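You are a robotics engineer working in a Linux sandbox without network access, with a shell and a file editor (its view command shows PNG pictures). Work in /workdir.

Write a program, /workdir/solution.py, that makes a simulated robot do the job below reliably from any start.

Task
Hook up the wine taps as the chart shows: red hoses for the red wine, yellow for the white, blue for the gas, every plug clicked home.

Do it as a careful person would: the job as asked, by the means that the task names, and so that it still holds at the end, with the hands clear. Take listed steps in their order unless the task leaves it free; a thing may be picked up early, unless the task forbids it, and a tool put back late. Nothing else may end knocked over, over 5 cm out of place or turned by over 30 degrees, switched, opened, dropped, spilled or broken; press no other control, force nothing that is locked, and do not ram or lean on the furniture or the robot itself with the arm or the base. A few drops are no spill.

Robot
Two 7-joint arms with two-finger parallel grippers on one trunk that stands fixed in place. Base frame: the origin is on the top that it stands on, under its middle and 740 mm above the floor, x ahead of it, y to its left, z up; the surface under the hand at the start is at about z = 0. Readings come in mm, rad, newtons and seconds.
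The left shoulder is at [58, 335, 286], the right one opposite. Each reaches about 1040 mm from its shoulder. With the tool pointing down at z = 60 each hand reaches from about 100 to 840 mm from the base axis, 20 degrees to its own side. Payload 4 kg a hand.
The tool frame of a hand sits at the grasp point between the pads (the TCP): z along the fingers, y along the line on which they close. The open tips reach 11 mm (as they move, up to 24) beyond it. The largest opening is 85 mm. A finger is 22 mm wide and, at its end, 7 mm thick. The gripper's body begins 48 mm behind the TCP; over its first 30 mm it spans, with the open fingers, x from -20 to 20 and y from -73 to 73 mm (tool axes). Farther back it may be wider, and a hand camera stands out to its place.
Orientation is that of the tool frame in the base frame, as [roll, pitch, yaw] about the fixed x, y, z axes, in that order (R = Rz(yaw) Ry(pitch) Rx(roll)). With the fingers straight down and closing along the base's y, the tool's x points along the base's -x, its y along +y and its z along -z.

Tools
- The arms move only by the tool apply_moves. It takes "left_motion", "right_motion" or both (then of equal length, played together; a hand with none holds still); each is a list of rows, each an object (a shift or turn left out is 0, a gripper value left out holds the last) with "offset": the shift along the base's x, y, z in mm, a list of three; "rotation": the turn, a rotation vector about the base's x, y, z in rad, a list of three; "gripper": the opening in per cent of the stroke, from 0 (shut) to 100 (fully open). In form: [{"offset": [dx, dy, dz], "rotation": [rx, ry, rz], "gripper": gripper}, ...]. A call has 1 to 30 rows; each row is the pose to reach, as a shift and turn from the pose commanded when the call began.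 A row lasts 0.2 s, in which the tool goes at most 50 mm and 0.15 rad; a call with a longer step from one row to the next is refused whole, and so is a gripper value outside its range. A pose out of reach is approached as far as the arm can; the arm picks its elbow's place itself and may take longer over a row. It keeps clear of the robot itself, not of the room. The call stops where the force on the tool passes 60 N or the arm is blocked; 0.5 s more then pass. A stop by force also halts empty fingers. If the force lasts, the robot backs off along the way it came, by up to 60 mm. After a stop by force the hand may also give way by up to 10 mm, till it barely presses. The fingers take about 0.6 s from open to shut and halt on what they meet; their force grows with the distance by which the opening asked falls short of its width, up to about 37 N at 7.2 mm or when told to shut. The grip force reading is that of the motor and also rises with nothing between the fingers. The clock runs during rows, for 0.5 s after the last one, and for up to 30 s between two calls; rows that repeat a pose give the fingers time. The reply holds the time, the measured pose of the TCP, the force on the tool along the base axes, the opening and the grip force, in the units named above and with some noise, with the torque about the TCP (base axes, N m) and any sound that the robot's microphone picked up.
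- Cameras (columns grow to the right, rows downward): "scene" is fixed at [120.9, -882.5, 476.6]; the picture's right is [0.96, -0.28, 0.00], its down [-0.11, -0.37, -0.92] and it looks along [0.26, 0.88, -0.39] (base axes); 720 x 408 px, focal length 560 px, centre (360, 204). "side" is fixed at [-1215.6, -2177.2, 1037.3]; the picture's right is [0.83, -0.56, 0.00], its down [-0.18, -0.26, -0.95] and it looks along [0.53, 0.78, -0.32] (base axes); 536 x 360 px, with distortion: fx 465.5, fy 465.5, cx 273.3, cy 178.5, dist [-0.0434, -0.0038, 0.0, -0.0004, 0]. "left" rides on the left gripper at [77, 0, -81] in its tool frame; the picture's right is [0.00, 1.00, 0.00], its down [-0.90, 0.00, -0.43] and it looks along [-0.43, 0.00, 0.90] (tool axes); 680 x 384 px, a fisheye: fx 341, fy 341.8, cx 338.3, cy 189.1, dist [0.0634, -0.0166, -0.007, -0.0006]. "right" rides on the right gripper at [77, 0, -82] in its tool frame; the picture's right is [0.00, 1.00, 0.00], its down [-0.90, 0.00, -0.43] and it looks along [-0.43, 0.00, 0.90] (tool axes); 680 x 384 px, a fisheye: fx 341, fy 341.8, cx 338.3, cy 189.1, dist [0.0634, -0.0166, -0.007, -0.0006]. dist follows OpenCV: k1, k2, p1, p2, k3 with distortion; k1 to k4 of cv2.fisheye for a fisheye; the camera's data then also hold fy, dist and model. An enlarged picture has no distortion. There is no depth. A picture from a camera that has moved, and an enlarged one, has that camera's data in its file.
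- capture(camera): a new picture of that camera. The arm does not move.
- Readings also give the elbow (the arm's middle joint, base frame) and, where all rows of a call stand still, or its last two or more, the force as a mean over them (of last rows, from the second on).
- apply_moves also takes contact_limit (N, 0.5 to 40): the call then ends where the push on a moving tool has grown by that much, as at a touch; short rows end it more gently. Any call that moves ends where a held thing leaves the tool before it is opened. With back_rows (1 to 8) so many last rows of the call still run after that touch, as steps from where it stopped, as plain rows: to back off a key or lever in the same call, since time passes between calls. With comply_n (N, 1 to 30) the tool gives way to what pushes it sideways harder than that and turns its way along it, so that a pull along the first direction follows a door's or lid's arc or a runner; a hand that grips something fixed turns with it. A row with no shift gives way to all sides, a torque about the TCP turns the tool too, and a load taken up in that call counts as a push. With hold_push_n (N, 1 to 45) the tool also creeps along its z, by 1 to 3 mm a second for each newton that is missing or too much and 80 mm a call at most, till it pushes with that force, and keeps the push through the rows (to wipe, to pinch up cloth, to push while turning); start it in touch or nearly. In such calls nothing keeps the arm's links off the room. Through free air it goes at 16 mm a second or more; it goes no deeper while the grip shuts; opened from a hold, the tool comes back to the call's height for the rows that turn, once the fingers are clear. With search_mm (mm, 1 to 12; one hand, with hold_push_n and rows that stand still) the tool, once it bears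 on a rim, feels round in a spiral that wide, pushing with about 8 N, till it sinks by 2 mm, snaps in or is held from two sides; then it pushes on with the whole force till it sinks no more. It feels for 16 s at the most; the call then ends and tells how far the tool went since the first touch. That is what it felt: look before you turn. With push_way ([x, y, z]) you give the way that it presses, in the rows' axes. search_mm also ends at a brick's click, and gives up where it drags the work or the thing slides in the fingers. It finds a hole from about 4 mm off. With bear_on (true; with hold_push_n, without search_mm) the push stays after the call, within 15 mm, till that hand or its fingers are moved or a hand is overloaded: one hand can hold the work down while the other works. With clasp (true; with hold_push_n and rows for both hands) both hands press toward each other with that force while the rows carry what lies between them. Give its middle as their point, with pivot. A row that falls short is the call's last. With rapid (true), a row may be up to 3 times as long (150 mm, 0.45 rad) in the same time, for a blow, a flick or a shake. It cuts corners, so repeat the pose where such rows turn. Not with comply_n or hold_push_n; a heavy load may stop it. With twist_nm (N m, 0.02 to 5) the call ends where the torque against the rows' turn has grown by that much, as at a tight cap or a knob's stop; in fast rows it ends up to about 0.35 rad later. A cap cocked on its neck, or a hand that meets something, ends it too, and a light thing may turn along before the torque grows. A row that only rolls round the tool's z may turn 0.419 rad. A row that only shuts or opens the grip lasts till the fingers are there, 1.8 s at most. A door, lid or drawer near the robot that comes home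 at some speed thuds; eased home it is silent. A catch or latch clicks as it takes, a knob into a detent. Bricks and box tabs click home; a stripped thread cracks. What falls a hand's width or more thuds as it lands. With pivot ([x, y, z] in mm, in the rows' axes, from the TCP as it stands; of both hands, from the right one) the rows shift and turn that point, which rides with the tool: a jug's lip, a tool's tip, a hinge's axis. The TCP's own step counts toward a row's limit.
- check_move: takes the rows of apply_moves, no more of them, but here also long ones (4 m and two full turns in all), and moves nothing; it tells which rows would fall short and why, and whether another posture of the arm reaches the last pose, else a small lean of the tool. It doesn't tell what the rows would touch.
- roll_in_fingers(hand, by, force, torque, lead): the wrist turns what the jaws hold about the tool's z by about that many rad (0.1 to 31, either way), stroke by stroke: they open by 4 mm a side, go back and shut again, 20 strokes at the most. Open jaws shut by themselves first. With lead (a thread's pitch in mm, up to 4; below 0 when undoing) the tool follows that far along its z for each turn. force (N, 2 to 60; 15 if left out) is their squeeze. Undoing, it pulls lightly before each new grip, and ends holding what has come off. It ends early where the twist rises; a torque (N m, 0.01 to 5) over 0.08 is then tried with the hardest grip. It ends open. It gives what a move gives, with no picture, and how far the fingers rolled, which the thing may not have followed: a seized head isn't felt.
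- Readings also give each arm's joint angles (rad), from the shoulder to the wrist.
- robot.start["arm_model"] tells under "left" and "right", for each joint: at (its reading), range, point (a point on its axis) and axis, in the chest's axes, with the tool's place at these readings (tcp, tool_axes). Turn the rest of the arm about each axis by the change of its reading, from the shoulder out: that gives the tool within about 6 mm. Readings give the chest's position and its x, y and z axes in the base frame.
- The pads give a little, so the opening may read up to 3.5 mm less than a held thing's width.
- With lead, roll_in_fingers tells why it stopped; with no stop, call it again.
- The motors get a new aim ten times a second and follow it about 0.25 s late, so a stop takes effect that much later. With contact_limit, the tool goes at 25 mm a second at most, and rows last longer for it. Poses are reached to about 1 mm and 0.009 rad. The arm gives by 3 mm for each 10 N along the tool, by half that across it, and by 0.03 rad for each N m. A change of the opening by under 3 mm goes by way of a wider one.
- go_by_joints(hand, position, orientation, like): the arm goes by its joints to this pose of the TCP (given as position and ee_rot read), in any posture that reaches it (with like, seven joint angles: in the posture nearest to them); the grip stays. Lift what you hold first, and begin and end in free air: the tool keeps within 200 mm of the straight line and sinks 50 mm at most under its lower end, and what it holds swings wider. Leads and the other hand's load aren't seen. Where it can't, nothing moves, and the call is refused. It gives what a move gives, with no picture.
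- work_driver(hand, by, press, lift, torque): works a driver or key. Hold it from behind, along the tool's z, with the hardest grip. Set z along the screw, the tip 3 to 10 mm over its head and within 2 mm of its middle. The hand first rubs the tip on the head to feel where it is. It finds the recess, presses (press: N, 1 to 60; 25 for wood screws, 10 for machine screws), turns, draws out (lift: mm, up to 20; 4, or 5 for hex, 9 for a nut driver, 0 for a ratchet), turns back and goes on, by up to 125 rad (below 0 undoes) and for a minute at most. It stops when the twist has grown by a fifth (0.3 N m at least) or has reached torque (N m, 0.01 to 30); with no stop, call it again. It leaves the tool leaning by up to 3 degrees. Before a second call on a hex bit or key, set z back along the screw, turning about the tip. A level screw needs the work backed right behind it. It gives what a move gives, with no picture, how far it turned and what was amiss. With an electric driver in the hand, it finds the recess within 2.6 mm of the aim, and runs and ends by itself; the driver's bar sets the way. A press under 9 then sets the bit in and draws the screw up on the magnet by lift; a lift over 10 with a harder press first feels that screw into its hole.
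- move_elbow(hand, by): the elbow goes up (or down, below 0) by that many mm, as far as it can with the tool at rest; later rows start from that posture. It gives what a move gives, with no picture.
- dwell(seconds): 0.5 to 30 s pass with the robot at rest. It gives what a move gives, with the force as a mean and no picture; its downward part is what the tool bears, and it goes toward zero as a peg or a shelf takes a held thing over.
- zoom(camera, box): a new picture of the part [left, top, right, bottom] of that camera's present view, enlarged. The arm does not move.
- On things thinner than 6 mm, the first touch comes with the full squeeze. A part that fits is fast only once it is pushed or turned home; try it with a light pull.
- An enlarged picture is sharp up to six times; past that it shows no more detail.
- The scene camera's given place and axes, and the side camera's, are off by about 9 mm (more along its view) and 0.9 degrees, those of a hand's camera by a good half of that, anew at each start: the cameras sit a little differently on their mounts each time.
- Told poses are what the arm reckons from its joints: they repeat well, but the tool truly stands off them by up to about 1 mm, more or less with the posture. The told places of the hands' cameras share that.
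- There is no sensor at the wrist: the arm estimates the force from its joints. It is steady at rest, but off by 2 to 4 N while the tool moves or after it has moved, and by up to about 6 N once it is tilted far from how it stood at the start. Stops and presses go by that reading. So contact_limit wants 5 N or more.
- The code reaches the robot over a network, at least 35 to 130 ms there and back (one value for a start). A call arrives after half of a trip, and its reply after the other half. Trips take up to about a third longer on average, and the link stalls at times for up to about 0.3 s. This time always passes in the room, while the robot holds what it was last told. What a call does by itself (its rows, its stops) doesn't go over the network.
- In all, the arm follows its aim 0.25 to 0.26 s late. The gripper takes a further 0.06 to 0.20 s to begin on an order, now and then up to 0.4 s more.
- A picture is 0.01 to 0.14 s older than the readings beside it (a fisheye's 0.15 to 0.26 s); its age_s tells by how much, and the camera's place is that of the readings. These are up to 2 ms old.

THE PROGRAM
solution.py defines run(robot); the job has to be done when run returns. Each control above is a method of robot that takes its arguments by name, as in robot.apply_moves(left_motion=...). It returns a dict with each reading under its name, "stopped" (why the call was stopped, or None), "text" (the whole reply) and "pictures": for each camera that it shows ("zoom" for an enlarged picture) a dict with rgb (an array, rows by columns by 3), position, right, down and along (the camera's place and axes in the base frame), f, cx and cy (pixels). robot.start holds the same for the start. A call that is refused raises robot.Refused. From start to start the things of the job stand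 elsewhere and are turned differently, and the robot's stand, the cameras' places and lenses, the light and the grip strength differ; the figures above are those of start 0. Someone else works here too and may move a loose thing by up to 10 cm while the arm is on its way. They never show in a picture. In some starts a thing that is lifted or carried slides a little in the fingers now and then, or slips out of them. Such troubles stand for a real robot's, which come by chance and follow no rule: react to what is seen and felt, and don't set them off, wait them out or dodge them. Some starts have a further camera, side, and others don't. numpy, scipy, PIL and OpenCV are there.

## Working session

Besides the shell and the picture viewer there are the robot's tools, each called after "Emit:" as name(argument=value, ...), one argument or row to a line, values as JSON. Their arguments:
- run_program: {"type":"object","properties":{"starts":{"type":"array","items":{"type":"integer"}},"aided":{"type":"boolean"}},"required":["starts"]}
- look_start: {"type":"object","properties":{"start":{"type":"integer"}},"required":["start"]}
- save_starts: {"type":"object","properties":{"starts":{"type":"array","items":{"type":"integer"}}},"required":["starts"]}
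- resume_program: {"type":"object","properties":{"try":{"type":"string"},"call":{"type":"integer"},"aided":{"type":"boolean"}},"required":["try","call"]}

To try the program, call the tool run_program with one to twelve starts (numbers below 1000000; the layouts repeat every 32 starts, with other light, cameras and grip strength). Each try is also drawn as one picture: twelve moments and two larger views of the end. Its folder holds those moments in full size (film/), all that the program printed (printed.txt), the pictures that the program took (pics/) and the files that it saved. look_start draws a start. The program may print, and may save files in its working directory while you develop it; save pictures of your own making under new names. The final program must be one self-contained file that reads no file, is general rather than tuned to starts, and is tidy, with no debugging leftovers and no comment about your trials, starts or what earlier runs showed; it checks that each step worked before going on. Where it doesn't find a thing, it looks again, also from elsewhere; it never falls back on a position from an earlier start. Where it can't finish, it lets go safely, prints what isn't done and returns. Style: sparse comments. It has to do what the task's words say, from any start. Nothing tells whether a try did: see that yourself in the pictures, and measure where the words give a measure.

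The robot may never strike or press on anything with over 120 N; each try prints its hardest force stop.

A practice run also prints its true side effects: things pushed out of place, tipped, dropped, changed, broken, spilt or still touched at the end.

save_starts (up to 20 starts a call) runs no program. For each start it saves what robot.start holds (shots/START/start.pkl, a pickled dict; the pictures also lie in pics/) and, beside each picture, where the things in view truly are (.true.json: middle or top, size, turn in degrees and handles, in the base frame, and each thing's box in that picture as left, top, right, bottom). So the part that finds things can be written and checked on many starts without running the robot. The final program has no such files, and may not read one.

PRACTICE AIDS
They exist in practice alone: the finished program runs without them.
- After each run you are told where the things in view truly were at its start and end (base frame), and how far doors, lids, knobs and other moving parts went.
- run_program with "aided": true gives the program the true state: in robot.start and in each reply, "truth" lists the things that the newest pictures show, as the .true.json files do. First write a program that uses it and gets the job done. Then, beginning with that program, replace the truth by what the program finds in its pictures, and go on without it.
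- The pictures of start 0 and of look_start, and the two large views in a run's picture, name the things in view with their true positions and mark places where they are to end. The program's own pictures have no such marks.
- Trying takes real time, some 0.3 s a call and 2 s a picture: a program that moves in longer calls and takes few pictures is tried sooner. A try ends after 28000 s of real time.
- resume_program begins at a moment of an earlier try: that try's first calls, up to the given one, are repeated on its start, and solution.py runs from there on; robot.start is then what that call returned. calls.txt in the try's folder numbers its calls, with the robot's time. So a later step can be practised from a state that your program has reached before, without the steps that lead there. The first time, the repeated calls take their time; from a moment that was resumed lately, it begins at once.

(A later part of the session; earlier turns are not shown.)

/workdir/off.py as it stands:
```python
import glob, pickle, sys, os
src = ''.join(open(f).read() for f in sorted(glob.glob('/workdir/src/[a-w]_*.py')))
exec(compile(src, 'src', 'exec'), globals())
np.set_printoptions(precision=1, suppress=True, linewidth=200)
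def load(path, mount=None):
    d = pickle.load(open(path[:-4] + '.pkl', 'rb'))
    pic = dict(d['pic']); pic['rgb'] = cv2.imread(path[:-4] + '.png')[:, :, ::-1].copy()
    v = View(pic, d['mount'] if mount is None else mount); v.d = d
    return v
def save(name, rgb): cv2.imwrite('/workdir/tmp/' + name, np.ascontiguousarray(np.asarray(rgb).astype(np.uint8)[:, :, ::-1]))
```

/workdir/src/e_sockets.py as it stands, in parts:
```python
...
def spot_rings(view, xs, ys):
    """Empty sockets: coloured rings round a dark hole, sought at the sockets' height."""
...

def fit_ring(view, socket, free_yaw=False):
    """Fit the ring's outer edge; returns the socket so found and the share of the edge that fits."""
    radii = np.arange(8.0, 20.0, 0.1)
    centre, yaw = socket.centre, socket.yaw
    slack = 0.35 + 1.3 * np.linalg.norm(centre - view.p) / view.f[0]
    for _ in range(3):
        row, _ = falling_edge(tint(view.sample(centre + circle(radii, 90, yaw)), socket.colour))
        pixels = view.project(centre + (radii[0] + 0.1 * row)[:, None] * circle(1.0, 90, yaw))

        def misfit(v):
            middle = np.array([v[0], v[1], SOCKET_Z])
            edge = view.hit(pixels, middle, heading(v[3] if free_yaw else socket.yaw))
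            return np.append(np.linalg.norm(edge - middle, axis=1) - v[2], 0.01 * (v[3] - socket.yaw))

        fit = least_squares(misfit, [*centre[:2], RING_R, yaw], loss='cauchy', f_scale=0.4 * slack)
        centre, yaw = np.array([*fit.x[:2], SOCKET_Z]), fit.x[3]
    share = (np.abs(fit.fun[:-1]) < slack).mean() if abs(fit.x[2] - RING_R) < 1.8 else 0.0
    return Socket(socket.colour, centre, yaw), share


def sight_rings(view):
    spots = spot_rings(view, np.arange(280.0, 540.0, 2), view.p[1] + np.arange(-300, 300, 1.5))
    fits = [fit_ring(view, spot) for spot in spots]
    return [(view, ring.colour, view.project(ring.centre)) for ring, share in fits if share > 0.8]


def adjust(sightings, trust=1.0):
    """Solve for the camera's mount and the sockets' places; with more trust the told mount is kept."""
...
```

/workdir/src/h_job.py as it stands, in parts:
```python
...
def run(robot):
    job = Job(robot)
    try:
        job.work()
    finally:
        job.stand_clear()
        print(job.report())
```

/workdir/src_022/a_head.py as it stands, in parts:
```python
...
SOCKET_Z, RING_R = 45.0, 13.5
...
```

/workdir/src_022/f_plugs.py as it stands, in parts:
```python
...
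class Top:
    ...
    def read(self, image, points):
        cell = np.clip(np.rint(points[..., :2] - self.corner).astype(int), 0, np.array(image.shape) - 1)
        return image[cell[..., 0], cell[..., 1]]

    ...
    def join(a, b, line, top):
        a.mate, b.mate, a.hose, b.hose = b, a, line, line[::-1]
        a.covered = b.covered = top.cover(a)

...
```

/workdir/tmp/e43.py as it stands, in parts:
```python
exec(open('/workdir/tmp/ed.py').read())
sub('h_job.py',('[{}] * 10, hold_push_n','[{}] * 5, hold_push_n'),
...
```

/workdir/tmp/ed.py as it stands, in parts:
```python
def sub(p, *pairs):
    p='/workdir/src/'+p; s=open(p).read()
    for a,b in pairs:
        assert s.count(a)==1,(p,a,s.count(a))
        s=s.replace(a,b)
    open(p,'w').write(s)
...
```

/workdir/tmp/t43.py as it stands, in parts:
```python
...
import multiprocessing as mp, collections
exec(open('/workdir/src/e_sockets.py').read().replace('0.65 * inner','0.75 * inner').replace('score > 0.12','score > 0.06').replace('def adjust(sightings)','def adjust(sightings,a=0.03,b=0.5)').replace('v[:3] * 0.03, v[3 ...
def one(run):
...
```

Emit:
run_program(
  starts=[171,203,172,129,145,134,135,128,132,138,141,142],
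)

```text
start 171: the program ran to its end; ended at 942 s after 554 calls; force stops 0; side effects: none; picture: runs/023_start171/film.png
truly, at the start (base frame, mm): red hose middle [196.0, 95.0, 5.0]; red plug middle [299.0, 165.0, 9.0], turned -77.0 degrees; red plug middle [310.0, 73.0, 8.0], turned -75.0 degrees; yellow hose middle [221.0, 74.0, 5.0]; yellow plug middle [345.0, 111.0, 9.0], turned -96.0 degrees; yellow plug middle [316.0, -6.0, 9.0], turned -105.0 degrees; red hose middle [198.0, -21.0, 6.0]; red plug middle [312.0, -25.0, 9.0], turned -118.0 degrees; red plug middle [287.0, -108.0, 9.0], turned -113.0 degrees; yellow hose middle [208.0, -281.0, 4.0]; yellow plug middle [289.0, -190.0, 9.0], turned -66.0 degrees; yellow plug middle [326.0, -273.0, 9.0], turned -60.0 degrees; blue hose middle [184.0, -418.0, 5.0]; blue plug middle [316.0, -406.0, 9.0], turned -119.0 degrees; blue plug middle [274.0, -505.0, 9.0], turned -95.0 degrees; white wine box middle [498.0, 120.0, 110.0], turned -90.0 degrees
truly, at the end (base frame, mm): red hose middle [305.0, 120.0, 30.0]; red plug middle [405.0, 235.0, 45.0], turned -89.0 degrees; red plug middle [404.0, 5.0, 45.0], turned -91.0 degrees; yellow hose middle [298.0, 38.0, 24.0]; yellow plug middle [405.0, 120.0, 45.0], turned -90.0 degrees; yellow plug middle [404.0, -45.0, 45.0], turned -90.0 degrees; red hose middle [302.0, -203.0, 28.0]; red plug middle [404.0, -96.0, 45.0], turned -88.0 degrees; red plug middle [404.0, -308.0, 45.0], turned -91.0 degrees; yellow hose middle [305.0, -259.0, 26.0]; yellow plug middle [404.0, -145.0, 45.0], turned -90.0 degrees; yellow plug middle [404.0, -372.0, 45.0], turned -90.0 degrees; blue hose middle [307.0, -343.0, 32.0]; blue plug middle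 [404.0, -195.0, 45.0], turned -89.0 degrees; blue plug middle [404.0, -490.0, 45.0], turned -91.0 degrees
Done: every plug clicked home as the chart shows.
END real 1275 cpu 67 calls 554 clock 941.8

start 203: the program ran to its end; ended at 934 s after 570 calls; force stops 0; side effects: none; picture: runs/023_start203/film.png
truly, at the start (base frame, mm): red hose middle [196.0, 95.0, 5.0]; red plug middle [299.0, 165.0, 9.0], turned -77.0 degrees; red plug middle [310.0, 73.0, 8.0], turned -75.0 degrees; yellow hose middle [221.0, 74.0, 5.0]; yellow plug middle [345.0, 111.0, 9.0], turned -96.0 degrees; yellow plug middle [316.0, -6.0, 9.0], turned -105.0 degrees; red hose middle [198.0, -21.0, 6.0]; red plug middle [312.0, -25.0, 9.0], turned -118.0 degrees; red plug middle [287.0, -108.0, 9.0], turned -113.0 degrees; yellow hose middle [208.0, -281.0, 4.0]; yellow plug middle [289.0, -190.0, 9.0], turned -66.0 degrees; yellow plug middle [326.0, -273.0, 9.0], turned -60.0 degrees; blue hose middle [184.0, -418.0, 5.0]; blue plug middle [316.0, -406.0, 9.0], turned -119.0 degrees; blue plug middle [274.0, -505.0, 9.0], turned -95.0 degrees; white wine box middle [498.0, 120.0, 110.0], turned -90.0 degrees
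truly, at the end (base frame, mm): red hose middle [305.0, 120.0, 30.0]; red plug middle [404.0, 235.0, 45.0], turned -89.0 degrees; red plug middle [404.0, 5.0, 45.0], turned -91.0 degrees; yellow hose middle [297.0, 38.0, 25.0]; yellow plug middle [404.0, 120.0, 45.0], turned -90.0 degrees; yellow plug middle [404.0, -45.0, 45.0], turned -90.0 degrees; red hose middle [303.0, -202.0, 27.0]; red plug middle [404.0, -95.0, 45.0], turned -89.0 degrees; red plug middle [404.0, -308.0, 45.0], turned -91.0 degrees; yellow hose middle [305.0, -259.0, 25.0]; yellow plug middle [404.0, -145.0, 45.0], turned -89.0 degrees; yellow plug middle [404.0, -372.0, 45.0], turned -90.0 degrees; blue hose middle [307.0, -343.0, 32.0]; blue plug middle [404.0, -195.0, 45.0], turned -89.0 degrees; blue plug middle [404.0, -490.0, 45.0], turned -91.0 degrees
Done: every plug clicked home as the chart shows.
END real 1265 cpu 66 calls 570 clock 933.6

start 172: the program ran to its end; ended at 853 s after 504 calls; force stops 0; side effects: none; picture: runs/023_start172/film.png
truly, at the start (base frame, mm): red hose middle [213.0, 210.0, 4.0]; red plug middle [327.0, 257.0, 9.0], turned -92.0 degrees; red plug middle [323.0, 157.0, 9.0], turned -92.0 degrees; yellow hose middle [209.0, 52.0, 4.0]; yellow plug middle [315.0, 114.0, 9.0], turned -84.0 degrees; yellow plug middle [326.0, 15.0, 9.0], turned -84.0 degrees; red hose middle [256.0, -89.0, 4.0]; red plug middle [372.0, -46.0, 9.0], turned -94.0 degrees; red plug middle [363.0, -147.0, 9.0], turned -92.0 degrees; yellow hose middle [179.0, -98.0, 6.0]; yellow plug middle [295.0, -116.0, 9.0], turned -123.0 degrees; yellow plug middle [260.0, -187.0, 9.0], turned -115.0 degrees; blue hose middle [231.0, -434.0, 4.0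]; blue plug middle [333.0, -332.0, 9.0], turned -81.0 degrees; blue plug middle [360.0, -499.0, 9.0], turned -81.0 degrees; white wine box middle [493.0, 102.0, 110.0], turned -90.0 degrees
truly, at the end (base frame, mm): red hose middle [305.0, 120.0, 30.0]; red plug middle [404.0, 235.0, 45.0], turned -90.0 degrees; red plug middle [404.0, 5.0, 45.0], turned -91.0 degrees; yellow hose middle [294.0, 28.0, 24.0]; yellow plug middle [400.0, 101.0, 45.0], turned -90.0 degrees; yellow plug middle [404.0, -45.0, 45.0], turned -90.0 degrees; red hose middle [302.0, -202.0, 29.0]; red plug middle [404.0, -95.0, 45.0], turned -90.0 degrees; red plug middle [404.0, -308.0, 45.0], turned -90.0 degrees; yellow hose middle [305.0, -259.0, 28.0]; yellow plug middle [404.0, -145.0, 45.0], turned -90.0 degrees; yellow plug middle [404.0, -372.0, 45.0], turned -91.0 degrees; blue hose middle [308.0, -342.0, 26.0]; blue plug middle [404.0, -195.0, 45.0], turned -90.0 degrees; blue plug middle [404.0, -490.0, 45.0], turned -91.0 degrees
Done: every plug clicked home as the chart shows.
END real 1201 cpu 59 calls 504 clock 852.8

start 129: the program ran to its end; ended at 888 s after 533 calls; force stops 0; side effects: none; picture: runs/023_start129/film.png
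truly, at the start (base frame, mm): red hose middle [246.0, 251.0, 4.0]; red plug middle [342.0, 327.0, 9.0], turned -76.0 degrees; red plug middle [366.0, 230.0, 9.0], turned -76.0 degrees; yellow hose middle [179.0, 109.0, 6.0]; yellow plug middle [284.0, 172.0, 9.0], turned -83.0 degrees; yellow plug middle [296.0, 72.0, 9.0], turned -84.0 degrees; red hose middle [241.0, 66.0, 4.0]; red plug middle [349.0, 124.0, 9.0], turned -86.0 degrees; red plug middle [355.0, 24.0, 9.0], turned -86.0 degrees; yellow hose middle [261.0, -76.0, 4.0]; yellow plug middle [371.0, -22.0, 9.0], turned -88.0 degrees; yellow plug middle [374.0, -123.0, 9.0], turned -88.0 degrees; blue hose middle [155.0, -202.0, 4.0]; blue plug middle [298.0, -177.0, 9.0], turned -116.0 degrees; blue plug middle [222.0, -330.0, 9.0], turned -116.0 degrees; white wine box middle [493.0, 254.0, 110.0], turned -92.0 degrees
truly, at the end (base frame, mm): red hose middle [306.0, 271.0, 29.0]; red plug middle [404.0, 385.0, 45.0], turned -89.0 degrees; red plug middle [404.0, 155.0, 45.0], turned -90.0 degrees; yellow hose middle [294.0, 182.0, 27.0]; yellow plug middle [401.0, 257.0, 45.0], turned -92.0 degrees; yellow plug middle [404.0, 105.0, 45.0], turned -90.0 degrees; red hose middle [302.0, -52.0, 30.0]; red plug middle [404.0, 55.0, 45.0], turned -90.0 degrees; red plug middle [404.0, -158.0, 45.0], turned -90.0 degrees; yellow hose middle [304.0, -108.0, 28.0]; yellow plug middle [404.0, 5.0, 45.0], turned -89.0 degrees; yellow plug middle [404.0, -222.0, 45.0], turned -91.0 degrees; blue hose middle [308.0, -192.0, 26.0]; blue plug middle [404.0, -45.0, 45.0], turned -89.0 degrees; blue plug middle [404.0, -340.0, 45.0], turned -91.0 degrees
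Done: every plug clicked home as the chart shows.
END real 1177 cpu 68 calls 533 clock 887.8

start 145: the program ran to its end; ended at 913 s after 532 calls; force stops 0; side effects: none; picture: runs/023_start145/film.png
truly, at the start (base frame, mm): red hose middle [239.0, 353.0, 4.0]; red plug middle [321.0, 443.0, 9.0], turned -66.0 degrees; red plug middle [361.0, 352.0, 9.0], turned -66.0 degrees; yellow hose middle [182.0, 148.0, 4.0]; yellow plug middle [301.0, 174.0, 9.0], turned -101.0 degrees; yellow plug middle [281.0, 76.0, 9.0], turned -101.0 degrees; red hose middle [241.0, -55.0, 5.0]; red plug middle [343.0, 11.0, 9.0], turned -80.0 degrees; red plug middle [358.0, -80.0, 9.0], turned -78.0 degrees; yellow hose middle [217.0, -93.0, 4.0]; yellow plug middle [329.0, -42.0, 9.0], turned -88.0 degrees; yellow plug middle [328.0, -142.0, 9.0], turned -89.0 degrees; blue hose middle [226.0, -260.0, 4.0]; blue plug middle [362.0, -212.0, 9.0], turned -107.0 degrees; blue plug middle [314.0, -375.0, 9.0], turned -107.0 degrees; red wine box middle [498.0, 385.0, 110.0], turned -90.0 degrees
truly, at the end (base frame, mm): red hose middle [305.0, 271.0, 31.0]; red plug middle [405.0, 385.0, 45.0], turned -90.0 degrees; red plug middle [404.0, 155.0, 45.0], turned -91.0 degrees; yellow hose middle [295.0, 179.0, 25.0]; yellow plug middle [402.0, 257.0, 45.0], turned -86.0 degrees; yellow plug middle [404.0, 105.0, 45.0], turned -90.0 degrees; red hose middle [303.0, -51.0, 27.0]; red plug middle [404.0, 55.0, 45.0], turned -90.0 degrees; red plug middle [404.0, -158.0, 45.0], turned -91.0 degrees; yellow hose middle [305.0, -107.0, 25.0]; yellow plug middle [404.0, 5.0, 45.0], turned -90.0 degrees; yellow plug middle [404.0, -222.0, 45.0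], turned -91.0 degrees; blue hose middle [307.0, -192.0, 31.0]; blue plug middle [404.0, -45.0, 45.0], turned -90.0 degrees; blue plug middle [404.0, -340.0, 45.0], turned -91.0 degrees
Done: every plug clicked home as the chart shows.
END real 1289 cpu 66 calls 532 clock 913.2

start 134: the program ran to its end; ended at 940 s after 560 calls; force stops 0; side effects: none; picture: runs/023_start134/film.png
truly, at the start (base frame, mm): red hose middle [122.0, 189.0, 4.0]; red plug middle [236.0, 235.0, 9.0], turned -92.0 degrees; red plug middle [232.0, 135.0, 9.0], turned -92.0 degrees; yellow hose middle [218.0, -8.0, 4.0]; yellow plug middle [309.0, 69.0, 9.0], turned -77.0 degrees; yellow plug middle [343.0, -30.0, 9.0], turned -78.0 degrees; red hose middle [218.0, -63.0, 5.0]; red plug middle [323.0, -14.0, 9.0], turned -89.0 degrees; red plug middle [333.0, -76.0, 9.0], turned -73.0 degrees; yellow hose middle [247.0, -177.0, 4.0]; yellow plug middle [364.0, -145.0, 9.0], turned -99.0 degrees; yellow plug middle [351.0, -245.0, 9.0], turned -99.0 degrees; blue hose middle [184.0, -219.0, 5.0]; blue plug middle [325.0, -188.0, 9.0], turned -113.0 degrees; blue plug middle [259.0, -340.0, 9.0], turned -112.0 degrees; white wine box middle [498.0, 170.0, 110.0], turned -90.0 degrees
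truly, at the end (base frame, mm): red hose middle [300.0, 168.0, 30.0]; red plug middle [394.0, 285.0, 45.0], turned -89.0 degrees; red plug middle [404.0, 55.0, 45.0], turned -91.0 degrees; yellow hose middle [298.0, 88.0, 25.0]; yellow plug middle [405.0, 170.0, 45.0], turned -90.0 degrees; yellow plug middle [404.0, 5.0, 45.0], turned -90.0 degrees; red hose middle [302.0, -152.0, 31.0]; red plug middle [404.0, -45.0, 45.0], turned -90.0 degrees; red plug middle [404.0, -258.0, 45.0], turned -90.0 degrees; yellow hose middle [305.0, -209.0, 25.0]; yellow plug middle [404.0, -95.0, 45.0], turned -90.0 degrees; yellow plug middle [404.0, -322.0, 45.0], turned -90.0 degrees; blue hose middle [307.0, -294.0, 30.0]; blue plug middle [404.0, -146.0, 45.0], turned -88.0 degrees; blue plug middle [404.0, -440.0, 45.0], turned -91.0 degrees
Done: every plug clicked home as the chart shows.
END real 1325 cpu 77 calls 560 clock 939.8

start 135: the program ran to its end; ended at 868 s after 509 calls; force stops 0; side effects: none; picture: runs/023_start135/film.png
truly, at the start (base frame, mm): red hose middle [207.0, 334.0, 4.0]; red plug middle [327.0, 357.0, 9.0], turned -103.0 degrees; red plug middle [304.0, 259.0, 9.0], turned -103.0 degrees; yellow hose middle [248.0, 177.0, 4.0]; yellow plug middle [367.0, 208.0, 9.0], turned -100.0 degrees; yellow plug middle [350.0, 109.0, 9.0], turned -100.0 degrees; red hose middle [247.0, 20.0, 4.0]; red plug middle [359.0, 70.0, 9.0], turned -90.0 degrees; red plug middle [359.0, -30.0, 9.0], turned -90.0 degrees; yellow hose middle [248.0, -128.0, 4.0]; yellow plug middle [364.0, -92.0, 9.0], turned -98.0 degrees; yellow plug middle [352.0, -192.0, 9.0], turned -96.0 degrees; blue hose middle [207.0, -259.0, 5.0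]; blue plug middle [283.0, -144.0, 9.0], turned -71.0 degrees; blue plug middle [348.0, -284.0, 9.0], turned -66.0 degrees; white wine box middle [495.0, 218.0, 110.0], turned -94.0 degrees
truly, at the end (base frame, mm): red hose middle [303.0, 219.0, 31.0]; red plug middle [398.0, 343.0, 45.0], turned -83.0 degrees; red plug middle [404.0, 105.0, 45.0], turned -91.0 degrees; yellow hose middle [297.0, 142.0, 25.0]; yellow plug middle [401.0, 225.0, 45.0], turned -94.0 degrees; yellow plug middle [404.0, 55.0, 45.0], turned -90.0 degrees; red hose middle [303.0, -101.0, 26.0]; red plug middle [404.0, 5.0, 45.0], turned -90.0 degrees; red plug middle [404.0, -208.0, 45.0], turned -90.0 degrees; yellow hose middle [304.0, -159.0, 28.0]; yellow plug middle [404.0, -45.0, 45.0], turned -89.0 degrees; yellow plug middle [404.0, -272.0, 45.0], turned -90.0 degrees; blue hose middle [306.0, -243.0, 32.0]; blue plug middle [404.0, -95.0, 45.0], turned -89.0 degrees; blue plug middle [404.0, -390.0, 45.0], turned -91.0 degrees
Done: every plug clicked home as the chart shows.
END real 1246 cpu 65 calls 509 clock 867.8

start 128: the program ran to its end; ended at 1010 s after 588 calls; force stops 0; side effects: none; picture: runs/023_start128/film.png
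truly, at the start (base frame, mm): red hose middle [240.0, 197.0, 4.0]; red plug middle [348.0, 256.0, 9.0], turned -85.0 degrees; red plug middle [355.0, 156.0, 9.0], turned -85.0 degrees; yellow hose middle [168.0, 84.0, 6.0]; yellow plug middle [277.0, 135.0, 9.0], turned -89.0 degrees; yellow plug middle [283.0, 48.0, 9.0], turned -85.0 degrees; red hose middle [249.0, 31.0, 4.0]; red plug middle [356.0, 92.0, 9.0], turned -84.0 degrees; red plug middle [365.0, -8.0, 9.0], turned -85.0 degrees; yellow hose middle [202.0, -95.0, 6.0]; yellow plug middle [321.0, -67.0, 9.0], turned -102.0 degrees; yellow plug middle [300.0, -175.0, 9.0], turned -106.0 degrees; blue hose middle [230.0, -211.0, 4.0]; blue plug middle [345.0, -123.0, 9.0], turned -90.0 degrees; blue plug middle [348.0, -296.0, 9.0], turned -89.0 degrees; white wine box middle [483.0, 211.0, 110.0], turned -89.0 degrees
truly, at the end (base frame, mm): red hose middle [306.0, 220.0, 28.0]; red plug middle [404.0, 335.0, 45.0], turned -90.0 degrees; red plug middle [404.0, 105.0, 45.0], turned -90.0 degrees; yellow hose middle [289.0, 128.0, 27.0]; yellow plug middle [390.0, 210.0, 45.0], turned -89.0 degrees; yellow plug middle [404.0, 55.0, 45.0], turned -90.0 degrees; red hose middle [302.0, -102.0, 29.0]; red plug middle [404.0, 5.0, 45.0], turned -90.0 degrees; red plug middle [404.0, -208.0, 45.0], turned -90.0 degrees; yellow hose middle [304.0, -158.0, 27.0]; yellow plug middle [404.0, -45.0, 45.0], turned -89.0 degrees; yellow plug middle [404.0, -272.0, 45.0], turned -92.0 degrees; blue hose middle [308.0, -243.0, 26.0]; blue plug middle [404.0, -95.0, 45.0], turned -89.0 degrees; blue plug middle [404.0, -390.0, 45.0], turned -91.0 degrees
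Done: every plug clicked home as the chart shows.
END real 1268 cpu 83 calls 588 clock 1009.6

start 132: the program ran to its end; ended at 853 s after 515 calls; force stops 0; side effects: none; picture: runs/023_start132/film.png
truly, at the start (base frame, mm): red hose middle [142.0, 219.0, 4.0]; red plug middle [261.0, 249.0, 9.0], turned -100.0 degrees; red plug middle [244.0, 151.0, 9.0], turned -100.0 degrees; yellow hose middle [224.0, 29.0, 6.0]; yellow plug middle [296.0, 117.0, 9.0], turned -66.0 degrees; yellow plug middle [347.0, 50.0, 9.0], turned -59.0 degrees; red hose middle [234.0, 19.0, 4.0]; red plug middle [355.0, 72.0, 9.0], turned -87.0 degrees; red plug middle [335.0, -48.0, 9.0], turned -96.0 degrees; yellow hose middle [233.0, -154.0, 4.0]; yellow plug middle [340.0, -94.0, 9.0], turned -85.0 degrees; yellow plug middle [349.0, -193.0, 9.0], turned -85.0 degrees; blue hose middle [202.0, -377.0, 4.0]; blue plug middle [294.0, -266.0, 9.0], turned -76.0 degrees; blue plug middle [336.0, -431.0, 9.0], turned -76.0 degrees; white wine box middle [490.0, 213.0, 110.0], turned -92.0 degrees
truly, at the end (base frame, mm): red hose middle [305.0, 220.0, 31.0]; red plug middle [405.0, 335.0, 45.0], turned -89.0 degrees; red plug middle [404.0, 105.0, 45.0], turned -91.0 degrees; yellow hose middle [293.0, 136.0, 25.0]; yellow plug middle [396.0, 216.0, 45.0], turned -92.0 degrees; yellow plug middle [404.0, 55.0, 45.0], turned -91.0 degrees; red hose middle [302.0, -102.0, 31.0]; red plug middle [404.0, 5.0, 45.0], turned -90.0 degrees; red plug middle [404.0, -208.0, 45.0], turned -90.0 degrees; yellow hose middle [305.0, -159.0, 25.0]; yellow plug middle [404.0, -46.0, 45.0], turned -88.0 degrees; yellow plug middle [404.0, -272.0, 45.0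], turned -91.0 degrees; blue hose middle [307.0, -243.0, 29.0]; blue plug middle [404.0, -95.0, 45.0], turned -89.0 degrees; blue plug middle [404.0, -390.0, 45.0], turned -91.0 degrees
Done: every plug clicked home as the chart shows.
END real 1152 cpu 62 calls 515 clock 852.6

start 138: the program ran to its end; ended at 815 s after 499 calls; force stops 0; side effects: none; picture: runs/023_start138/film.png
truly, at the start (base frame, mm): red hose middle [212.0, 281.0, 4.0]; red plug middle [322.0, 334.0, 9.0], turned -88.0 degrees; red plug middle [325.0, 234.0, 9.0], turned -88.0 degrees; yellow hose middle [156.0, 128.0, 4.0]; yellow plug middle [267.0, 178.0, 9.0], turned -90.0 degrees; yellow plug middle [268.0, 79.0, 9.0], turned -90.0 degrees; red hose middle [248.0, 73.0, 5.0]; red plug middle [351.0, 139.0, 9.0], turned -81.0 degrees; red plug middle [367.0, 41.0, 8.0], turned -82.0 degrees; yellow hose middle [226.0, 11.0, 6.0]; yellow plug middle [335.0, 77.0, 9.0], turned -88.0 degrees; yellow plug middle [337.0, -23.0, 9.0], turned -89.0 degrees; blue hose middle [216.0, -257.0, 4.0]; blue plug middle [344.0, -190.0, 9.0], turned -98.0 degrees; blue plug middle [319.0, -358.0, 9.0], turned -98.0 degrees; white wine box middle [498.0, 270.0, 110.0], turned -90.0 degrees
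truly, at the end (base frame, mm): red hose middle [306.0, 270.0, 28.0]; red plug middle [404.0, 385.0, 45.0], turned -89.0 degrees; red plug middle [404.0, 155.0, 45.0], turned -91.0 degrees; yellow hose middle [297.0, 188.0, 28.0]; yellow plug middle [405.0, 270.0, 45.0], turned -90.0 degrees; yellow plug middle [404.0, 105.0, 45.0], turned -90.0 degrees; red hose middle [302.0, -52.0, 32.0]; red plug middle [404.0, 55.0, 45.0], turned -89.0 degrees; red plug middle [404.0, -158.0, 45.0], turned -91.0 degrees; yellow hose middle [304.0, -115.0, 29.0]; yellow plug middle [404.0, 5.0, 45.0], turned -89.0 degrees; yellow plug middle [404.0, -222.0, 45.0], turned -91.0 degrees; blue hose middle [307.0, -192.0, 27.0]; blue plug middle [404.0, -45.0, 45.0], turned -89.0 degrees; blue plug middle [404.0, -340.0, 45.0], turned -90.0 degrees
Done: every plug clicked home as the chart shows.
END real 1123 cpu 58 calls 499 clock 814.8

start 141: the program ran to its end; ended at 851 s after 512 calls; force stops 0; side effects: none; picture: runs/023_start141/film.png
truly, at the start (base frame, mm): red hose middle [214.0, 365.0, 4.0]; red plug middle [314.0, 436.0, 9.0], turned -79.0 degrees; red plug middle [333.0, 338.0, 9.0], turned -79.0 degrees; yellow hose middle [230.0, 123.0, 8.0]; yellow plug middle [328.0, 188.0, 8.0], turned -82.0 degrees; yellow plug middle [351.0, 98.0, 9.0], turned -79.0 degrees; red hose middle [258.0, 74.0, 4.0]; red plug middle [368.0, 136.0, 9.0], turned -83.0 degrees; red plug middle [371.0, 36.0, 9.0], turned -83.0 degrees; yellow hose middle [159.0, 21.0, 6.0]; yellow plug middle [273.0, 67.0, 9.0], turned -94.0 degrees; yellow plug middle [267.0, -51.0, 9.0], turned -102.0 degrees; blue hose middle [223.0, -217.0, 4.0]; blue plug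 middle [360.0, -172.0, 9.0], turned -107.0 degrees; blue plug middle [309.0, -334.0, 9.0], turned -107.0 degrees; white wine box middle [498.0, 270.0, 110.0], turned -90.0 degrees
truly, at the end (base frame, mm): red hose middle [305.0, 271.0, 30.0]; red plug middle [405.0, 385.0, 45.0], turned -90.0 degrees; red plug middle [404.0, 155.0, 45.0], turned -91.0 degrees; yellow hose middle [297.0, 188.0, 25.0]; yellow plug middle [404.0, 270.0, 45.0], turned -90.0 degrees; yellow plug middle [404.0, 105.0, 45.0], turned -90.0 degrees; red hose middle [302.0, -53.0, 30.0]; red plug middle [404.0, 55.0, 45.0], turned -90.0 degrees; red plug middle [404.0, -158.0, 45.0], turned -91.0 degrees; yellow hose middle [304.0, -108.0, 28.0]; yellow plug middle [404.0, 5.0, 45.0], turned -89.0 degrees; yellow plug middle [404.0, -222.0, 45.0], turned -90.0 degrees; blue hose middle [308.0, -192.0, 26.0]; blue plug middle [404.0, -45.0, 45.0], turned -90.0 degrees; blue plug middle [404.0, -340.0, 45.0], turned -90.0 degrees
Done: every plug clicked home as the chart shows.
END real 1128 cpu 61 calls 512 clock 850.9

start 142: the program ran to its end; ended at 842 s after 507 calls; force stops 0; side effects: none; picture: runs/023_start142/film.png
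truly, at the start (base frame, mm): red hose middle [232.0, 244.0, 4.0]; red plug middle [353.0, 263.0, 9.0], turned -105.0 degrees; red plug middle [327.0, 167.0, 9.0], turned -105.0 degrees; yellow hose middle [219.0, 175.0, 5.0]; yellow plug middle [332.0, 208.0, 8.0], turned -98.0 degrees; yellow plug middle [329.0, 124.0, 9.0], turned -93.0 degrees; red hose middle [243.0, 37.0, 4.0]; red plug middle [361.0, 68.0, 9.0], turned -99.0 degrees; red plug middle [345.0, -31.0, 9.0], turned -99.0 degrees; yellow hose middle [209.0, -156.0, 4.0]; yellow plug middle [306.0, -82.0, 9.0], turned -77.0 degrees; yellow plug middle [331.0, -181.0, 9.0], turned -79.0 degrees; blue hose middle [208.0, -191.0, 6.0]; blue plug middle [353.0, -164.0, 9.0], turned -113.0 degrees; blue plug middle [281.0, -303.0, 9.0], turned -107.0 degrees; white wine box middle [496.0, 215.0, 110.0], turned -88.0 degrees
truly, at the end (base frame, mm): red hose middle [306.0, 220.0, 28.0]; red plug middle [405.0, 335.0, 45.0], turned -90.0 degrees; red plug middle [404.0, 105.0, 45.0], turned -91.0 degrees; yellow hose middle [295.0, 133.0, 27.0]; yellow plug middle [402.0, 212.0, 45.0], turned -88.0 degrees; yellow plug middle [404.0, 55.0, 45.0], turned -90.0 degrees; red hose middle [302.0, -102.0, 30.0]; red plug middle [404.0, 5.0, 45.0], turned -90.0 degrees; red plug middle [404.0, -208.0, 45.0], turned -90.0 degrees; yellow hose middle [305.0, -159.0, 24.0]; yellow plug middle [404.0, -46.0, 45.0], turned -89.0 degrees; yellow plug middle [404.0, -272.0, 45.0], turned -90.0 degrees; blue hose middle [307.0, -243.0, 29.0]; blue plug middle [404.0, -95.0, 45.0], turned -89.0 degrees; blue plug middle [404.0, -390.0, 45.0], turned -91.0 degrees
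Done: every plug clicked home as the chart shows.
END real 1125 cpu 68 calls 507 clock 842.0
```

```bash
cd /workdir; for d in runs/023_*; do echo "== $d"; grep -E "SHIFT|SETBACK|CAUGHT|HIDDEN|MOVED|heard: [^s]|pushed.*False$|PRESS|REFUSED|stopped \(|leant" $d/log.txt | grep -vE "choice|inspect" | cut -c1-170; done; grep -c leant runs/02[23]_*/calls_full.txt | grep -v ':0'; cp -r src src_023
```

```text
== runs/023_start128
  [43] SETBACK not all sockets were found
  [233] SHIFT yellow [274.5 137.1   8.4] [227.1 120.5   8.4] [15.7 -4.9  2. ]
  [245] SETBACK the fingers did not close on the right thing
  [256] SHIFT yellow [308.5 148.6   8.4] [284.1 133.7   8.4] [-36. -12.   2.]
  [352] SHIFT red [365.2 176.8   8.4] [254.8 220.    8.4] [-23.  -8.   2.]
  [484] SHIFT red [364.8  -9.1   8.4] [331.5  -8.5   8.4] [-24.  12.   2.]
== runs/023_start129
  [279] SHIFT red [357.5 253.3   8.4] [283.5 279.4   8.4] [-43.7 -21.2   2. ]
  [336] SHIFT blue [ 297.2 -178.2    8.4] [ 233.  -142.5    8.4] [-9.4 33.   2. ]
  [430] SHIFT red [353.8  26.    8.4] [310.5  21.9   8.4] [-24.  24.   2.]
== runs/023_start132
  [126] SHIFT yellow [342.2  54.7   8.4] [269.   97.8   8.4] [-13.6  -7.7   2. ]
  [406] SHIFT red [241.3 149.9   8.4] [200.8 156.6   8.4] [-48.  12.   2.]
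== runs/023_start134
  [126] SHIFT blue [ 261.2 -347.9    8.4] None [23.8 11.4  2. ]
  [221] SHIFT yellow [ 369.1 -150.6    8.4] [ 255.7 -198.4    8.4] [-21.8   6.    2. ]
  [321] SHIFT red [311.1 -24.8   8.4] [279.3 -73.9   8.4] [-19.    7.2   2. ]
  [457] SHIFT red [232.  135.    8.4] [203.5 135.    8.4] [-24.  12.   2.]
== runs/023_start135
  [146] pushed [-2.4 -0.4  0.5] False
  [200] SHIFT yellow [366.4 -98.6   8.4] [ 255.  -150.4    8.4] [-33.   -4.1   2. ]
  [292] SHIFT red [389.9 -62.5   8.4] [257.5 -74.2   8.4] [-47.3 -11.3   2. ]
== runs/023_start138
  [314] SHIFT red [368.   41.2   8.4] [340.1  35.3   8.4] [-36.   12.6   2. ]
== runs/023_start141
  [130] SHIFT yellow [348.5 109.2   8.4] [271.6 152.5   8.4] [-12.9  -7.1   2. ]
  [400] SHIFT red [370.2  34.8   8.4] [327.2  28.7   8.4] [-24.  24.   2.]
== runs/023_start142
  [123] SHIFT blue [ 354.5 -163.5    8.4] [ 219.1 -235.6    8.4] [-8.2 -0.1  2. ]
  [439] SHIFT red [359.9 261.5   8.4] [331.5 248.    8.4] [-16.4  14.1   2. ]
== runs/023_start145
  [339] SHIFT yellow [ 340.8 -147.3    8.4] [216.7 -69.2   8.4] [-32.    9.5   2. ]
  [363] SHIFT yellow [ 282.3 -169.6    8.4] [ 264.5 -147.4    8.4] [-48.   0.   2.]
  [463] SHIFT blue [ 370.7 -195.1    8.4] [ 258.2 -186.5    8.4] [-105.2   -4.8    2. ]
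== runs/023_start171
  [197] SHIFT yellow [342.7 -16.6   8.4] [276.2  14.9   8.4] [-72. -12.   2.]
  [220] SHIFT yellow [255.1 -57.    8.4] [191.5 110.2   8.4] [ 12.3 -11.2   2. ]
  [314] SHIFT yellow [354.5 -84.    8.4] [332.3 -66.3   8.4] [-24.  12.   2.]
  [409] SHIFT yellow [ 356.7 -285.2    8.4] [ 225.  -228.7    8.4] [-25.1   2.4   2. ]
== runs/023_start172
  [195] SHIFT yellow [ 300.5 -128.1    8.4] [ 274.8 -169.2    8.4] [-20.7   6.1   2. ]
  [400] SHIFT red [ 360.9 -148.8    8.4] [ 292.5 -145.7    8.4] [-60.  24.   2.]
== runs/023_start203
  [200] SHIFT yellow [340.2 -23.    8.4] [282.4   7.3   8.4] [-72. -12.   2.]
  [226] SHIFT yellow [254.7 -57.6   8.4] [213.3  14.1   8.4] [32.2  5.1  2. ]
  [324] SHIFT yellow [360.1 -83.    8.4] [337.9 -65.1   8.4] [-23.3  18.9   2. ]
  [423] SHIFT yellow [ 357.7 -286.6    8.4] [ 222.4 -228.7    8.4] [-26.2   3.1   2. ]
```

View /workdir/runs/023_start171/film.png

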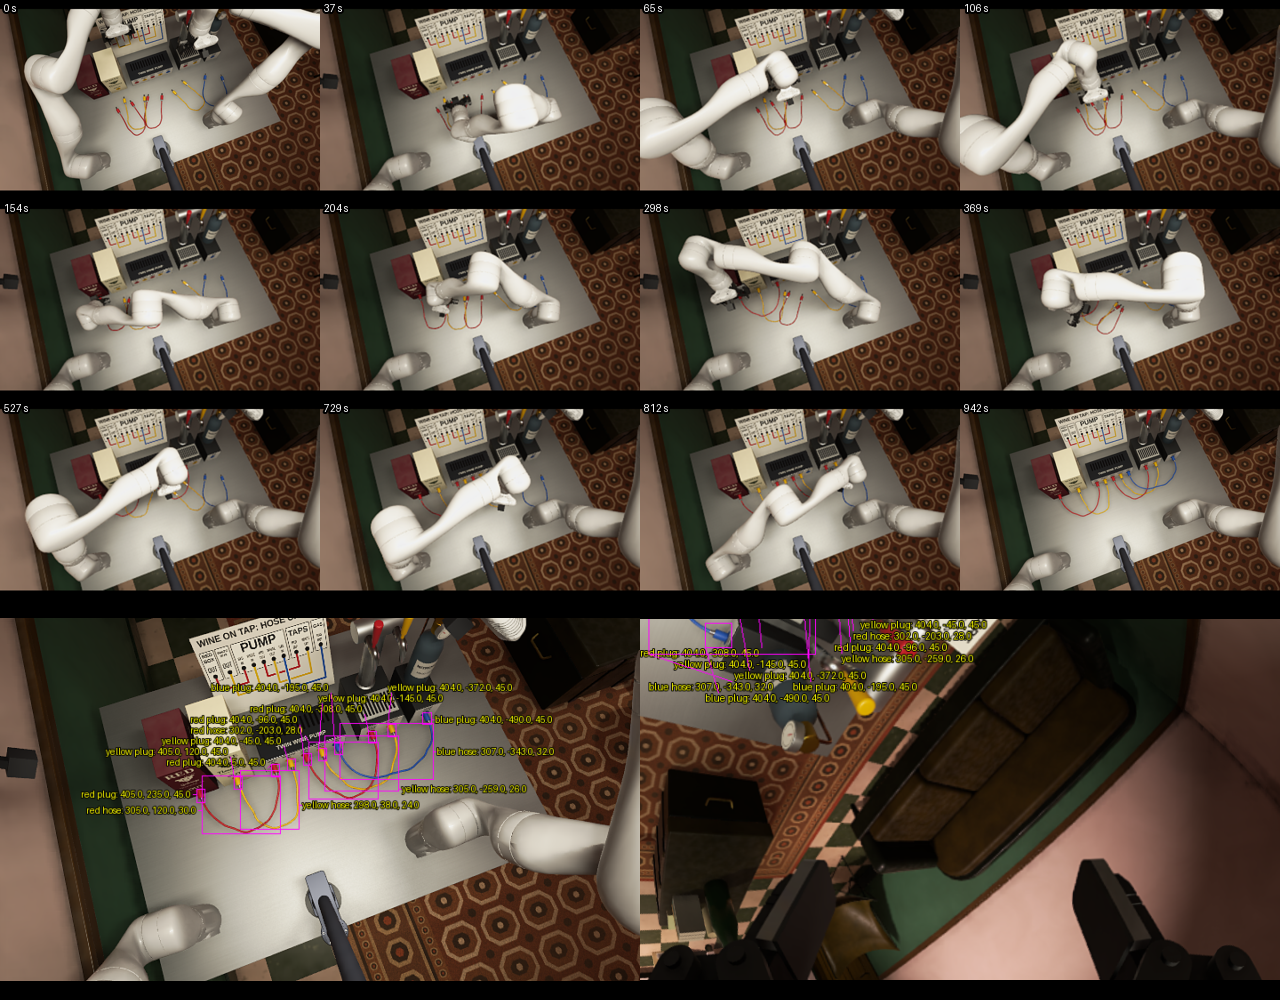

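```bash
cd /workdir; head -5 runs/023_start128/log.txt | cut -c1-300; cat > tmp/t46.py <<'EOF'
exec(open('/workdir/off.py').read())
R=sys.argv[1]
fs=[f for f in sorted(glob.glob(R+'/p*.pkl')) if int(f[-8:-4])<=43]
ims=[]
for f in fs:
    v=load(f)
    spots = spot_rings(v, np.arange(280.0, 540.0, 2), v.p[1] + np.arange(-300, 300, 1.5))
    print(f[-8:-4], v.p.round(), ' '.join(f'{s.colour[0]}{s.centre[:2].round()}:{fit_ring(v,s)[1]:.2f}' for s in spots))
    ims.append(v.rgb)
save('m.png',np.vstack([np.hstack(ims[1:3]),np.hstack(ims[3:5])]))
EOF
python3 tmp/t46.py runs/023_start128
```

```text
  [43] calibrated right [ 0.9 -2.4 18.8 -0.2 -0.4  0.5] 0.11 r[413.7 334.4] r[413.9 104.5] y[413.7  54.5] r[414.    4.2] y[413.9 -45.6] b[414.  -95.8] r[ 414.2 -208.9] y[ 414. -273.] b[ 414.2 -391.2]
Setback: not all sockets were found
  [43] SETBACK not all sockets were found
  [69] calibrated right [ 1.2 -2.3 19.  -0.1 -0.3  0.4] 0.16 r[412.5 334.6] y[398.9 209.5] r[413.4 104.7] y[413.4  54.6] r[413.6   4.6] y[413.6 -45.3] b[413.8 -95.4] r[ 414.  -208.3] y[ 414.  -272.2] b[ 414.4 -390.3]
  [98] calibrated left [ 4.3  2.5 -1.4  0.1  0.1  0.1] 0.09 r[415.  333.5] y[400.9 208.5] r[415.4 103.9] y[415.3  53.7] r[415.4   3.7] y[415.2 -46.2] b[415.5 -96.2] r[ 415.3 -208.8] y[ 415.2 -272.6]
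0008 [ 164. -201.  366.] r[414.  16.]:1.00 r[ 416. -208.]:1.00 y[414. -36.]:1.00 y[414.  70.]:1.00 y[ 418. -276.]:1.00 b[414. -90.]:1.00 b[ 418. -399.]:1.00
0011 [164.  -0. 367.] r[416.   6.]:1.00 r[416. 112.]:1.00 r[ 418. -218.]:1.00 y[398. 222.]:0.00 y[416. -47.]:1.00 y[416.  60.]:0.00 y[ 420. -285.]:1.00 b[418. -99.]:1.00
0014 [164. 199. 366.] r[414. 343.]:0.97 r[418.  -3.]:1.00 r[418. 100.]:1.00 y[402. 211.]:0.00 y[418. -56.]:0.00 y[418.  49.]:0.00
0019 [ 169. -331.  374.] r[ 416. -200.]:1.00 y[412. -32.]:1.00 y[ 418. -268.]:1.00 b[416. -80.]:1.00 b[ 418. -392.]:1.00
0024 [153. 179. 310.] r[412. 344.]:1.00 r[416.  -3.]:1.00 r[416. 101.]:1.00 y[398. 212.]:0.00 y[416.  48.]:1.00 y[418. -57.]:1.00 b[ 418. -109.]:1.00
0027 [ 154. -100.  309.] r[412. 117.]:1.00 r[414.  12.]:1.00 r[ 416. -213.]:1.00 y[414. -42.]:1.00 y[414.  65.]:1.00 y[ 418. -282.]:1.00 b[416. -94.]:1.00
0031 [201.  19. 216.] r[416.   4.]:1.00 r[416. 112.]:1.00 r[ 420. -228.]:1.00 y[398. 225.]:0.00 y[416.  58.]:1.00 y[418. -51.]:1.00 b[ 418. -105.]:1.00
0034 [220. -33. 190.] r[420. 114.]:1.00 r[422.   3.]:1.00 y[422. -51.]:0.00 y[422.  60.]:0.00 b[ 424. -107.]:1.00
0037 [219.  91. 191.] r[422. 112.]:1.00 r[424.  -0.]:1.00 y[404. 228.]:0.00 y[422.  57.]:0.00 y[424. -54.]:0.00 b[ 424. -110.]:1.00
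0040 [264.  19. 221.] r[422. 111.]:0.72 r[424.   3.]:1.00 r[ 426. -233.]:1.00 y[406. 231.]:0.00 y[422.  58.]:0.00 y[424. -53.]:0.00
0043 [184.  40. 137.] r[418. 112.]:1.00 r[420.   2.]:1.00 r[ 426. -238.]:1.00 y[400. 227.]:0.00 y[418.  56.]:0.00 y[422. -55.]:0.00 b[ 424. -112.]:1.00
```

View /workdir/tmp/m.png

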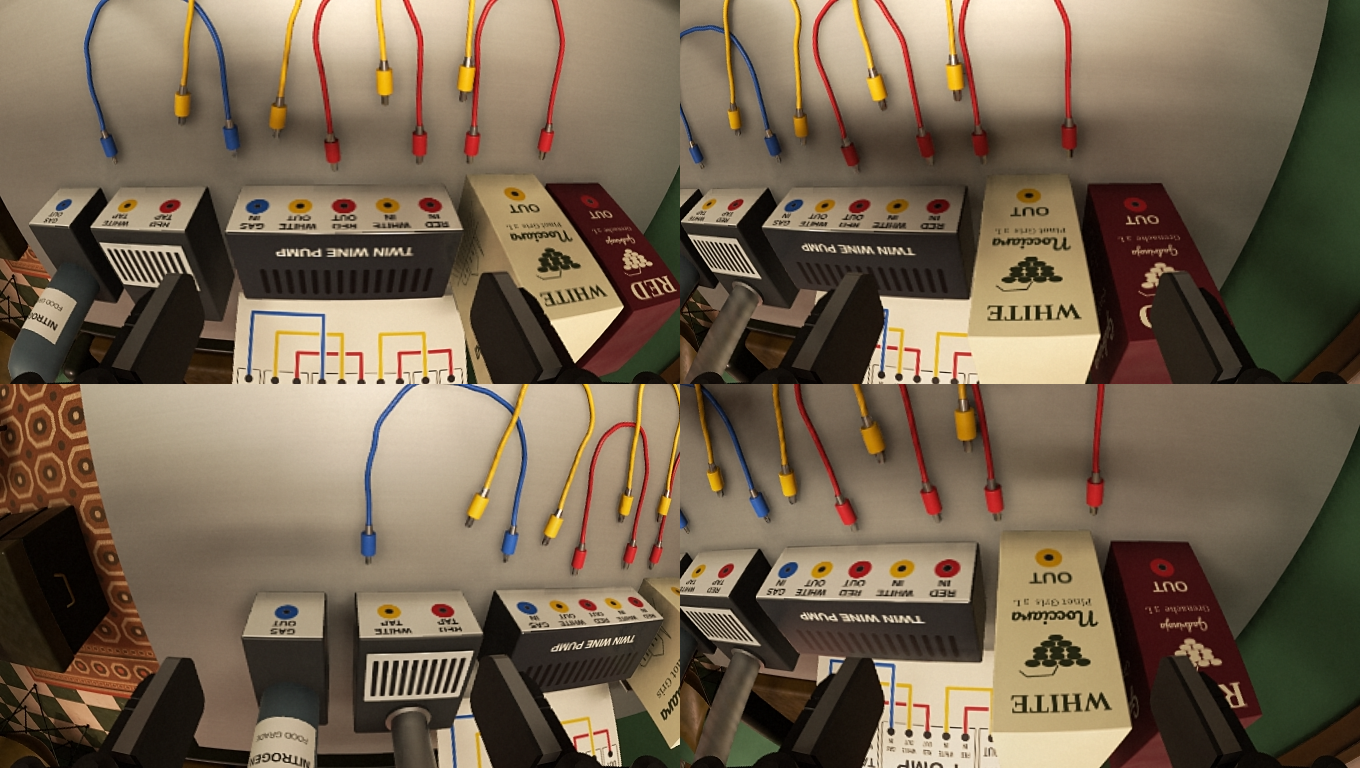

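```bash
cd /workdir; python3 - <<'EOF'
exec(open('/workdir/tmp/ed.py').read())
sub('e_sockets.py',('def fit_ring(view, socket, free_yaw=False):','def fit_ring(view, socket, free_yaw=False, play=1.8):'),
 ('abs(fit.x[2] - RING_R) < 1.8','abs(fit.x[2] - RING_R) < play'),
 ('fits = [fit_ring(view, spot) for spot in spots]','fits = [fit_ring(view, spot, play=3.5) for spot in spots]'))
EOF
cat > tmp/t47.py <<'EOF'
exec(open('/workdir/off.py').read())
import multiprocessing as mp, collections
def one(run):
    fs=sorted(glob.glob(run+'/p*.pkl')); D=[pickle.load(open(f,'rb')) for f in fs]
    S=next((d['sockets'] for d in D if d['sockets']),None)
    if not S: return []
    out=[]
    for hand in ('right','left'):
        F=[(f,d) for f,d in zip(fs,D) if d['tag']=='calibrate' and d['hand']==hand and not d['mount'].any()]
        if not F: continue
        sg=[]
        for f,d in F:
            sg+=sight_rings(load(f))
            if d['pose'][0][2]>240: adjust(sg,trust=10)
        m,s,e=adjust(sg)
        dev=[min(np.linalg.norm(c-q.centre)+1e3*(col!=q.colour) for col,c,_,_ in S) for q in s]
        out.append((run[14:],hand,len(s),round(e,2),round(max(dev),1),m))
    return out
runs=sorted(glob.glob('/workdir/runs/01[789]_*')+glob.glob('/workdir/runs/02[23]_*'))
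with mp.Pool(2) as P: res=sum(P.map(one,runs),[])
print(collections.Counter((r[1],r[2]) for r in res))
for r in res:
    if (r[1]=='right' and (r[2]!=10 or r[4]>1)) or r[4]>4.5 or r[3]>0.3: print(r)
M=np.array([r[5] for r in res]); print(M.std(0),abs(M).max(0))
EOF
time python3 tmp/t47.py
```

```text
Counter({('right', 10): 60, ('left', 9): 35, ('left', 8): 13, ('left', 10): 12})
('017_start54', 'left', 9, np.float64(0.15), np.float64(5.0), array([-0.2,  1.9, -1.1,  0.8,  0.2, -0.3]))
('019_start94', 'right', 10, np.float64(0.31), np.float64(0.0), array([ 1.1,  4.9,  7.3, -0.1, -0. ,  0.1]))
('022_start140', 'right', 10, np.float64(0.19), np.float64(12.5), array([ 5.8,  1.1, -4.2, -0.7, -0.7, -1. ]))
('023_start128', 'right', 10, np.float64(0.12), np.float64(1.3), array([ 0.9, -2.4, 19. , -0.2, -0.4,  0.5]))
('023_start141', 'left', 10, np.float64(0.16), np.float64(4.8), array([-4.7, -0.2, -0.8, -0.7,  0.2, -0.8]))
[3.2 3.2 5.9 0.3 0.3 0.3] [ 7.3  7.3 19.   0.8  0.8  1.1]
real	2m54.962s
user	5m10.215s
sys	0m5.668s
```

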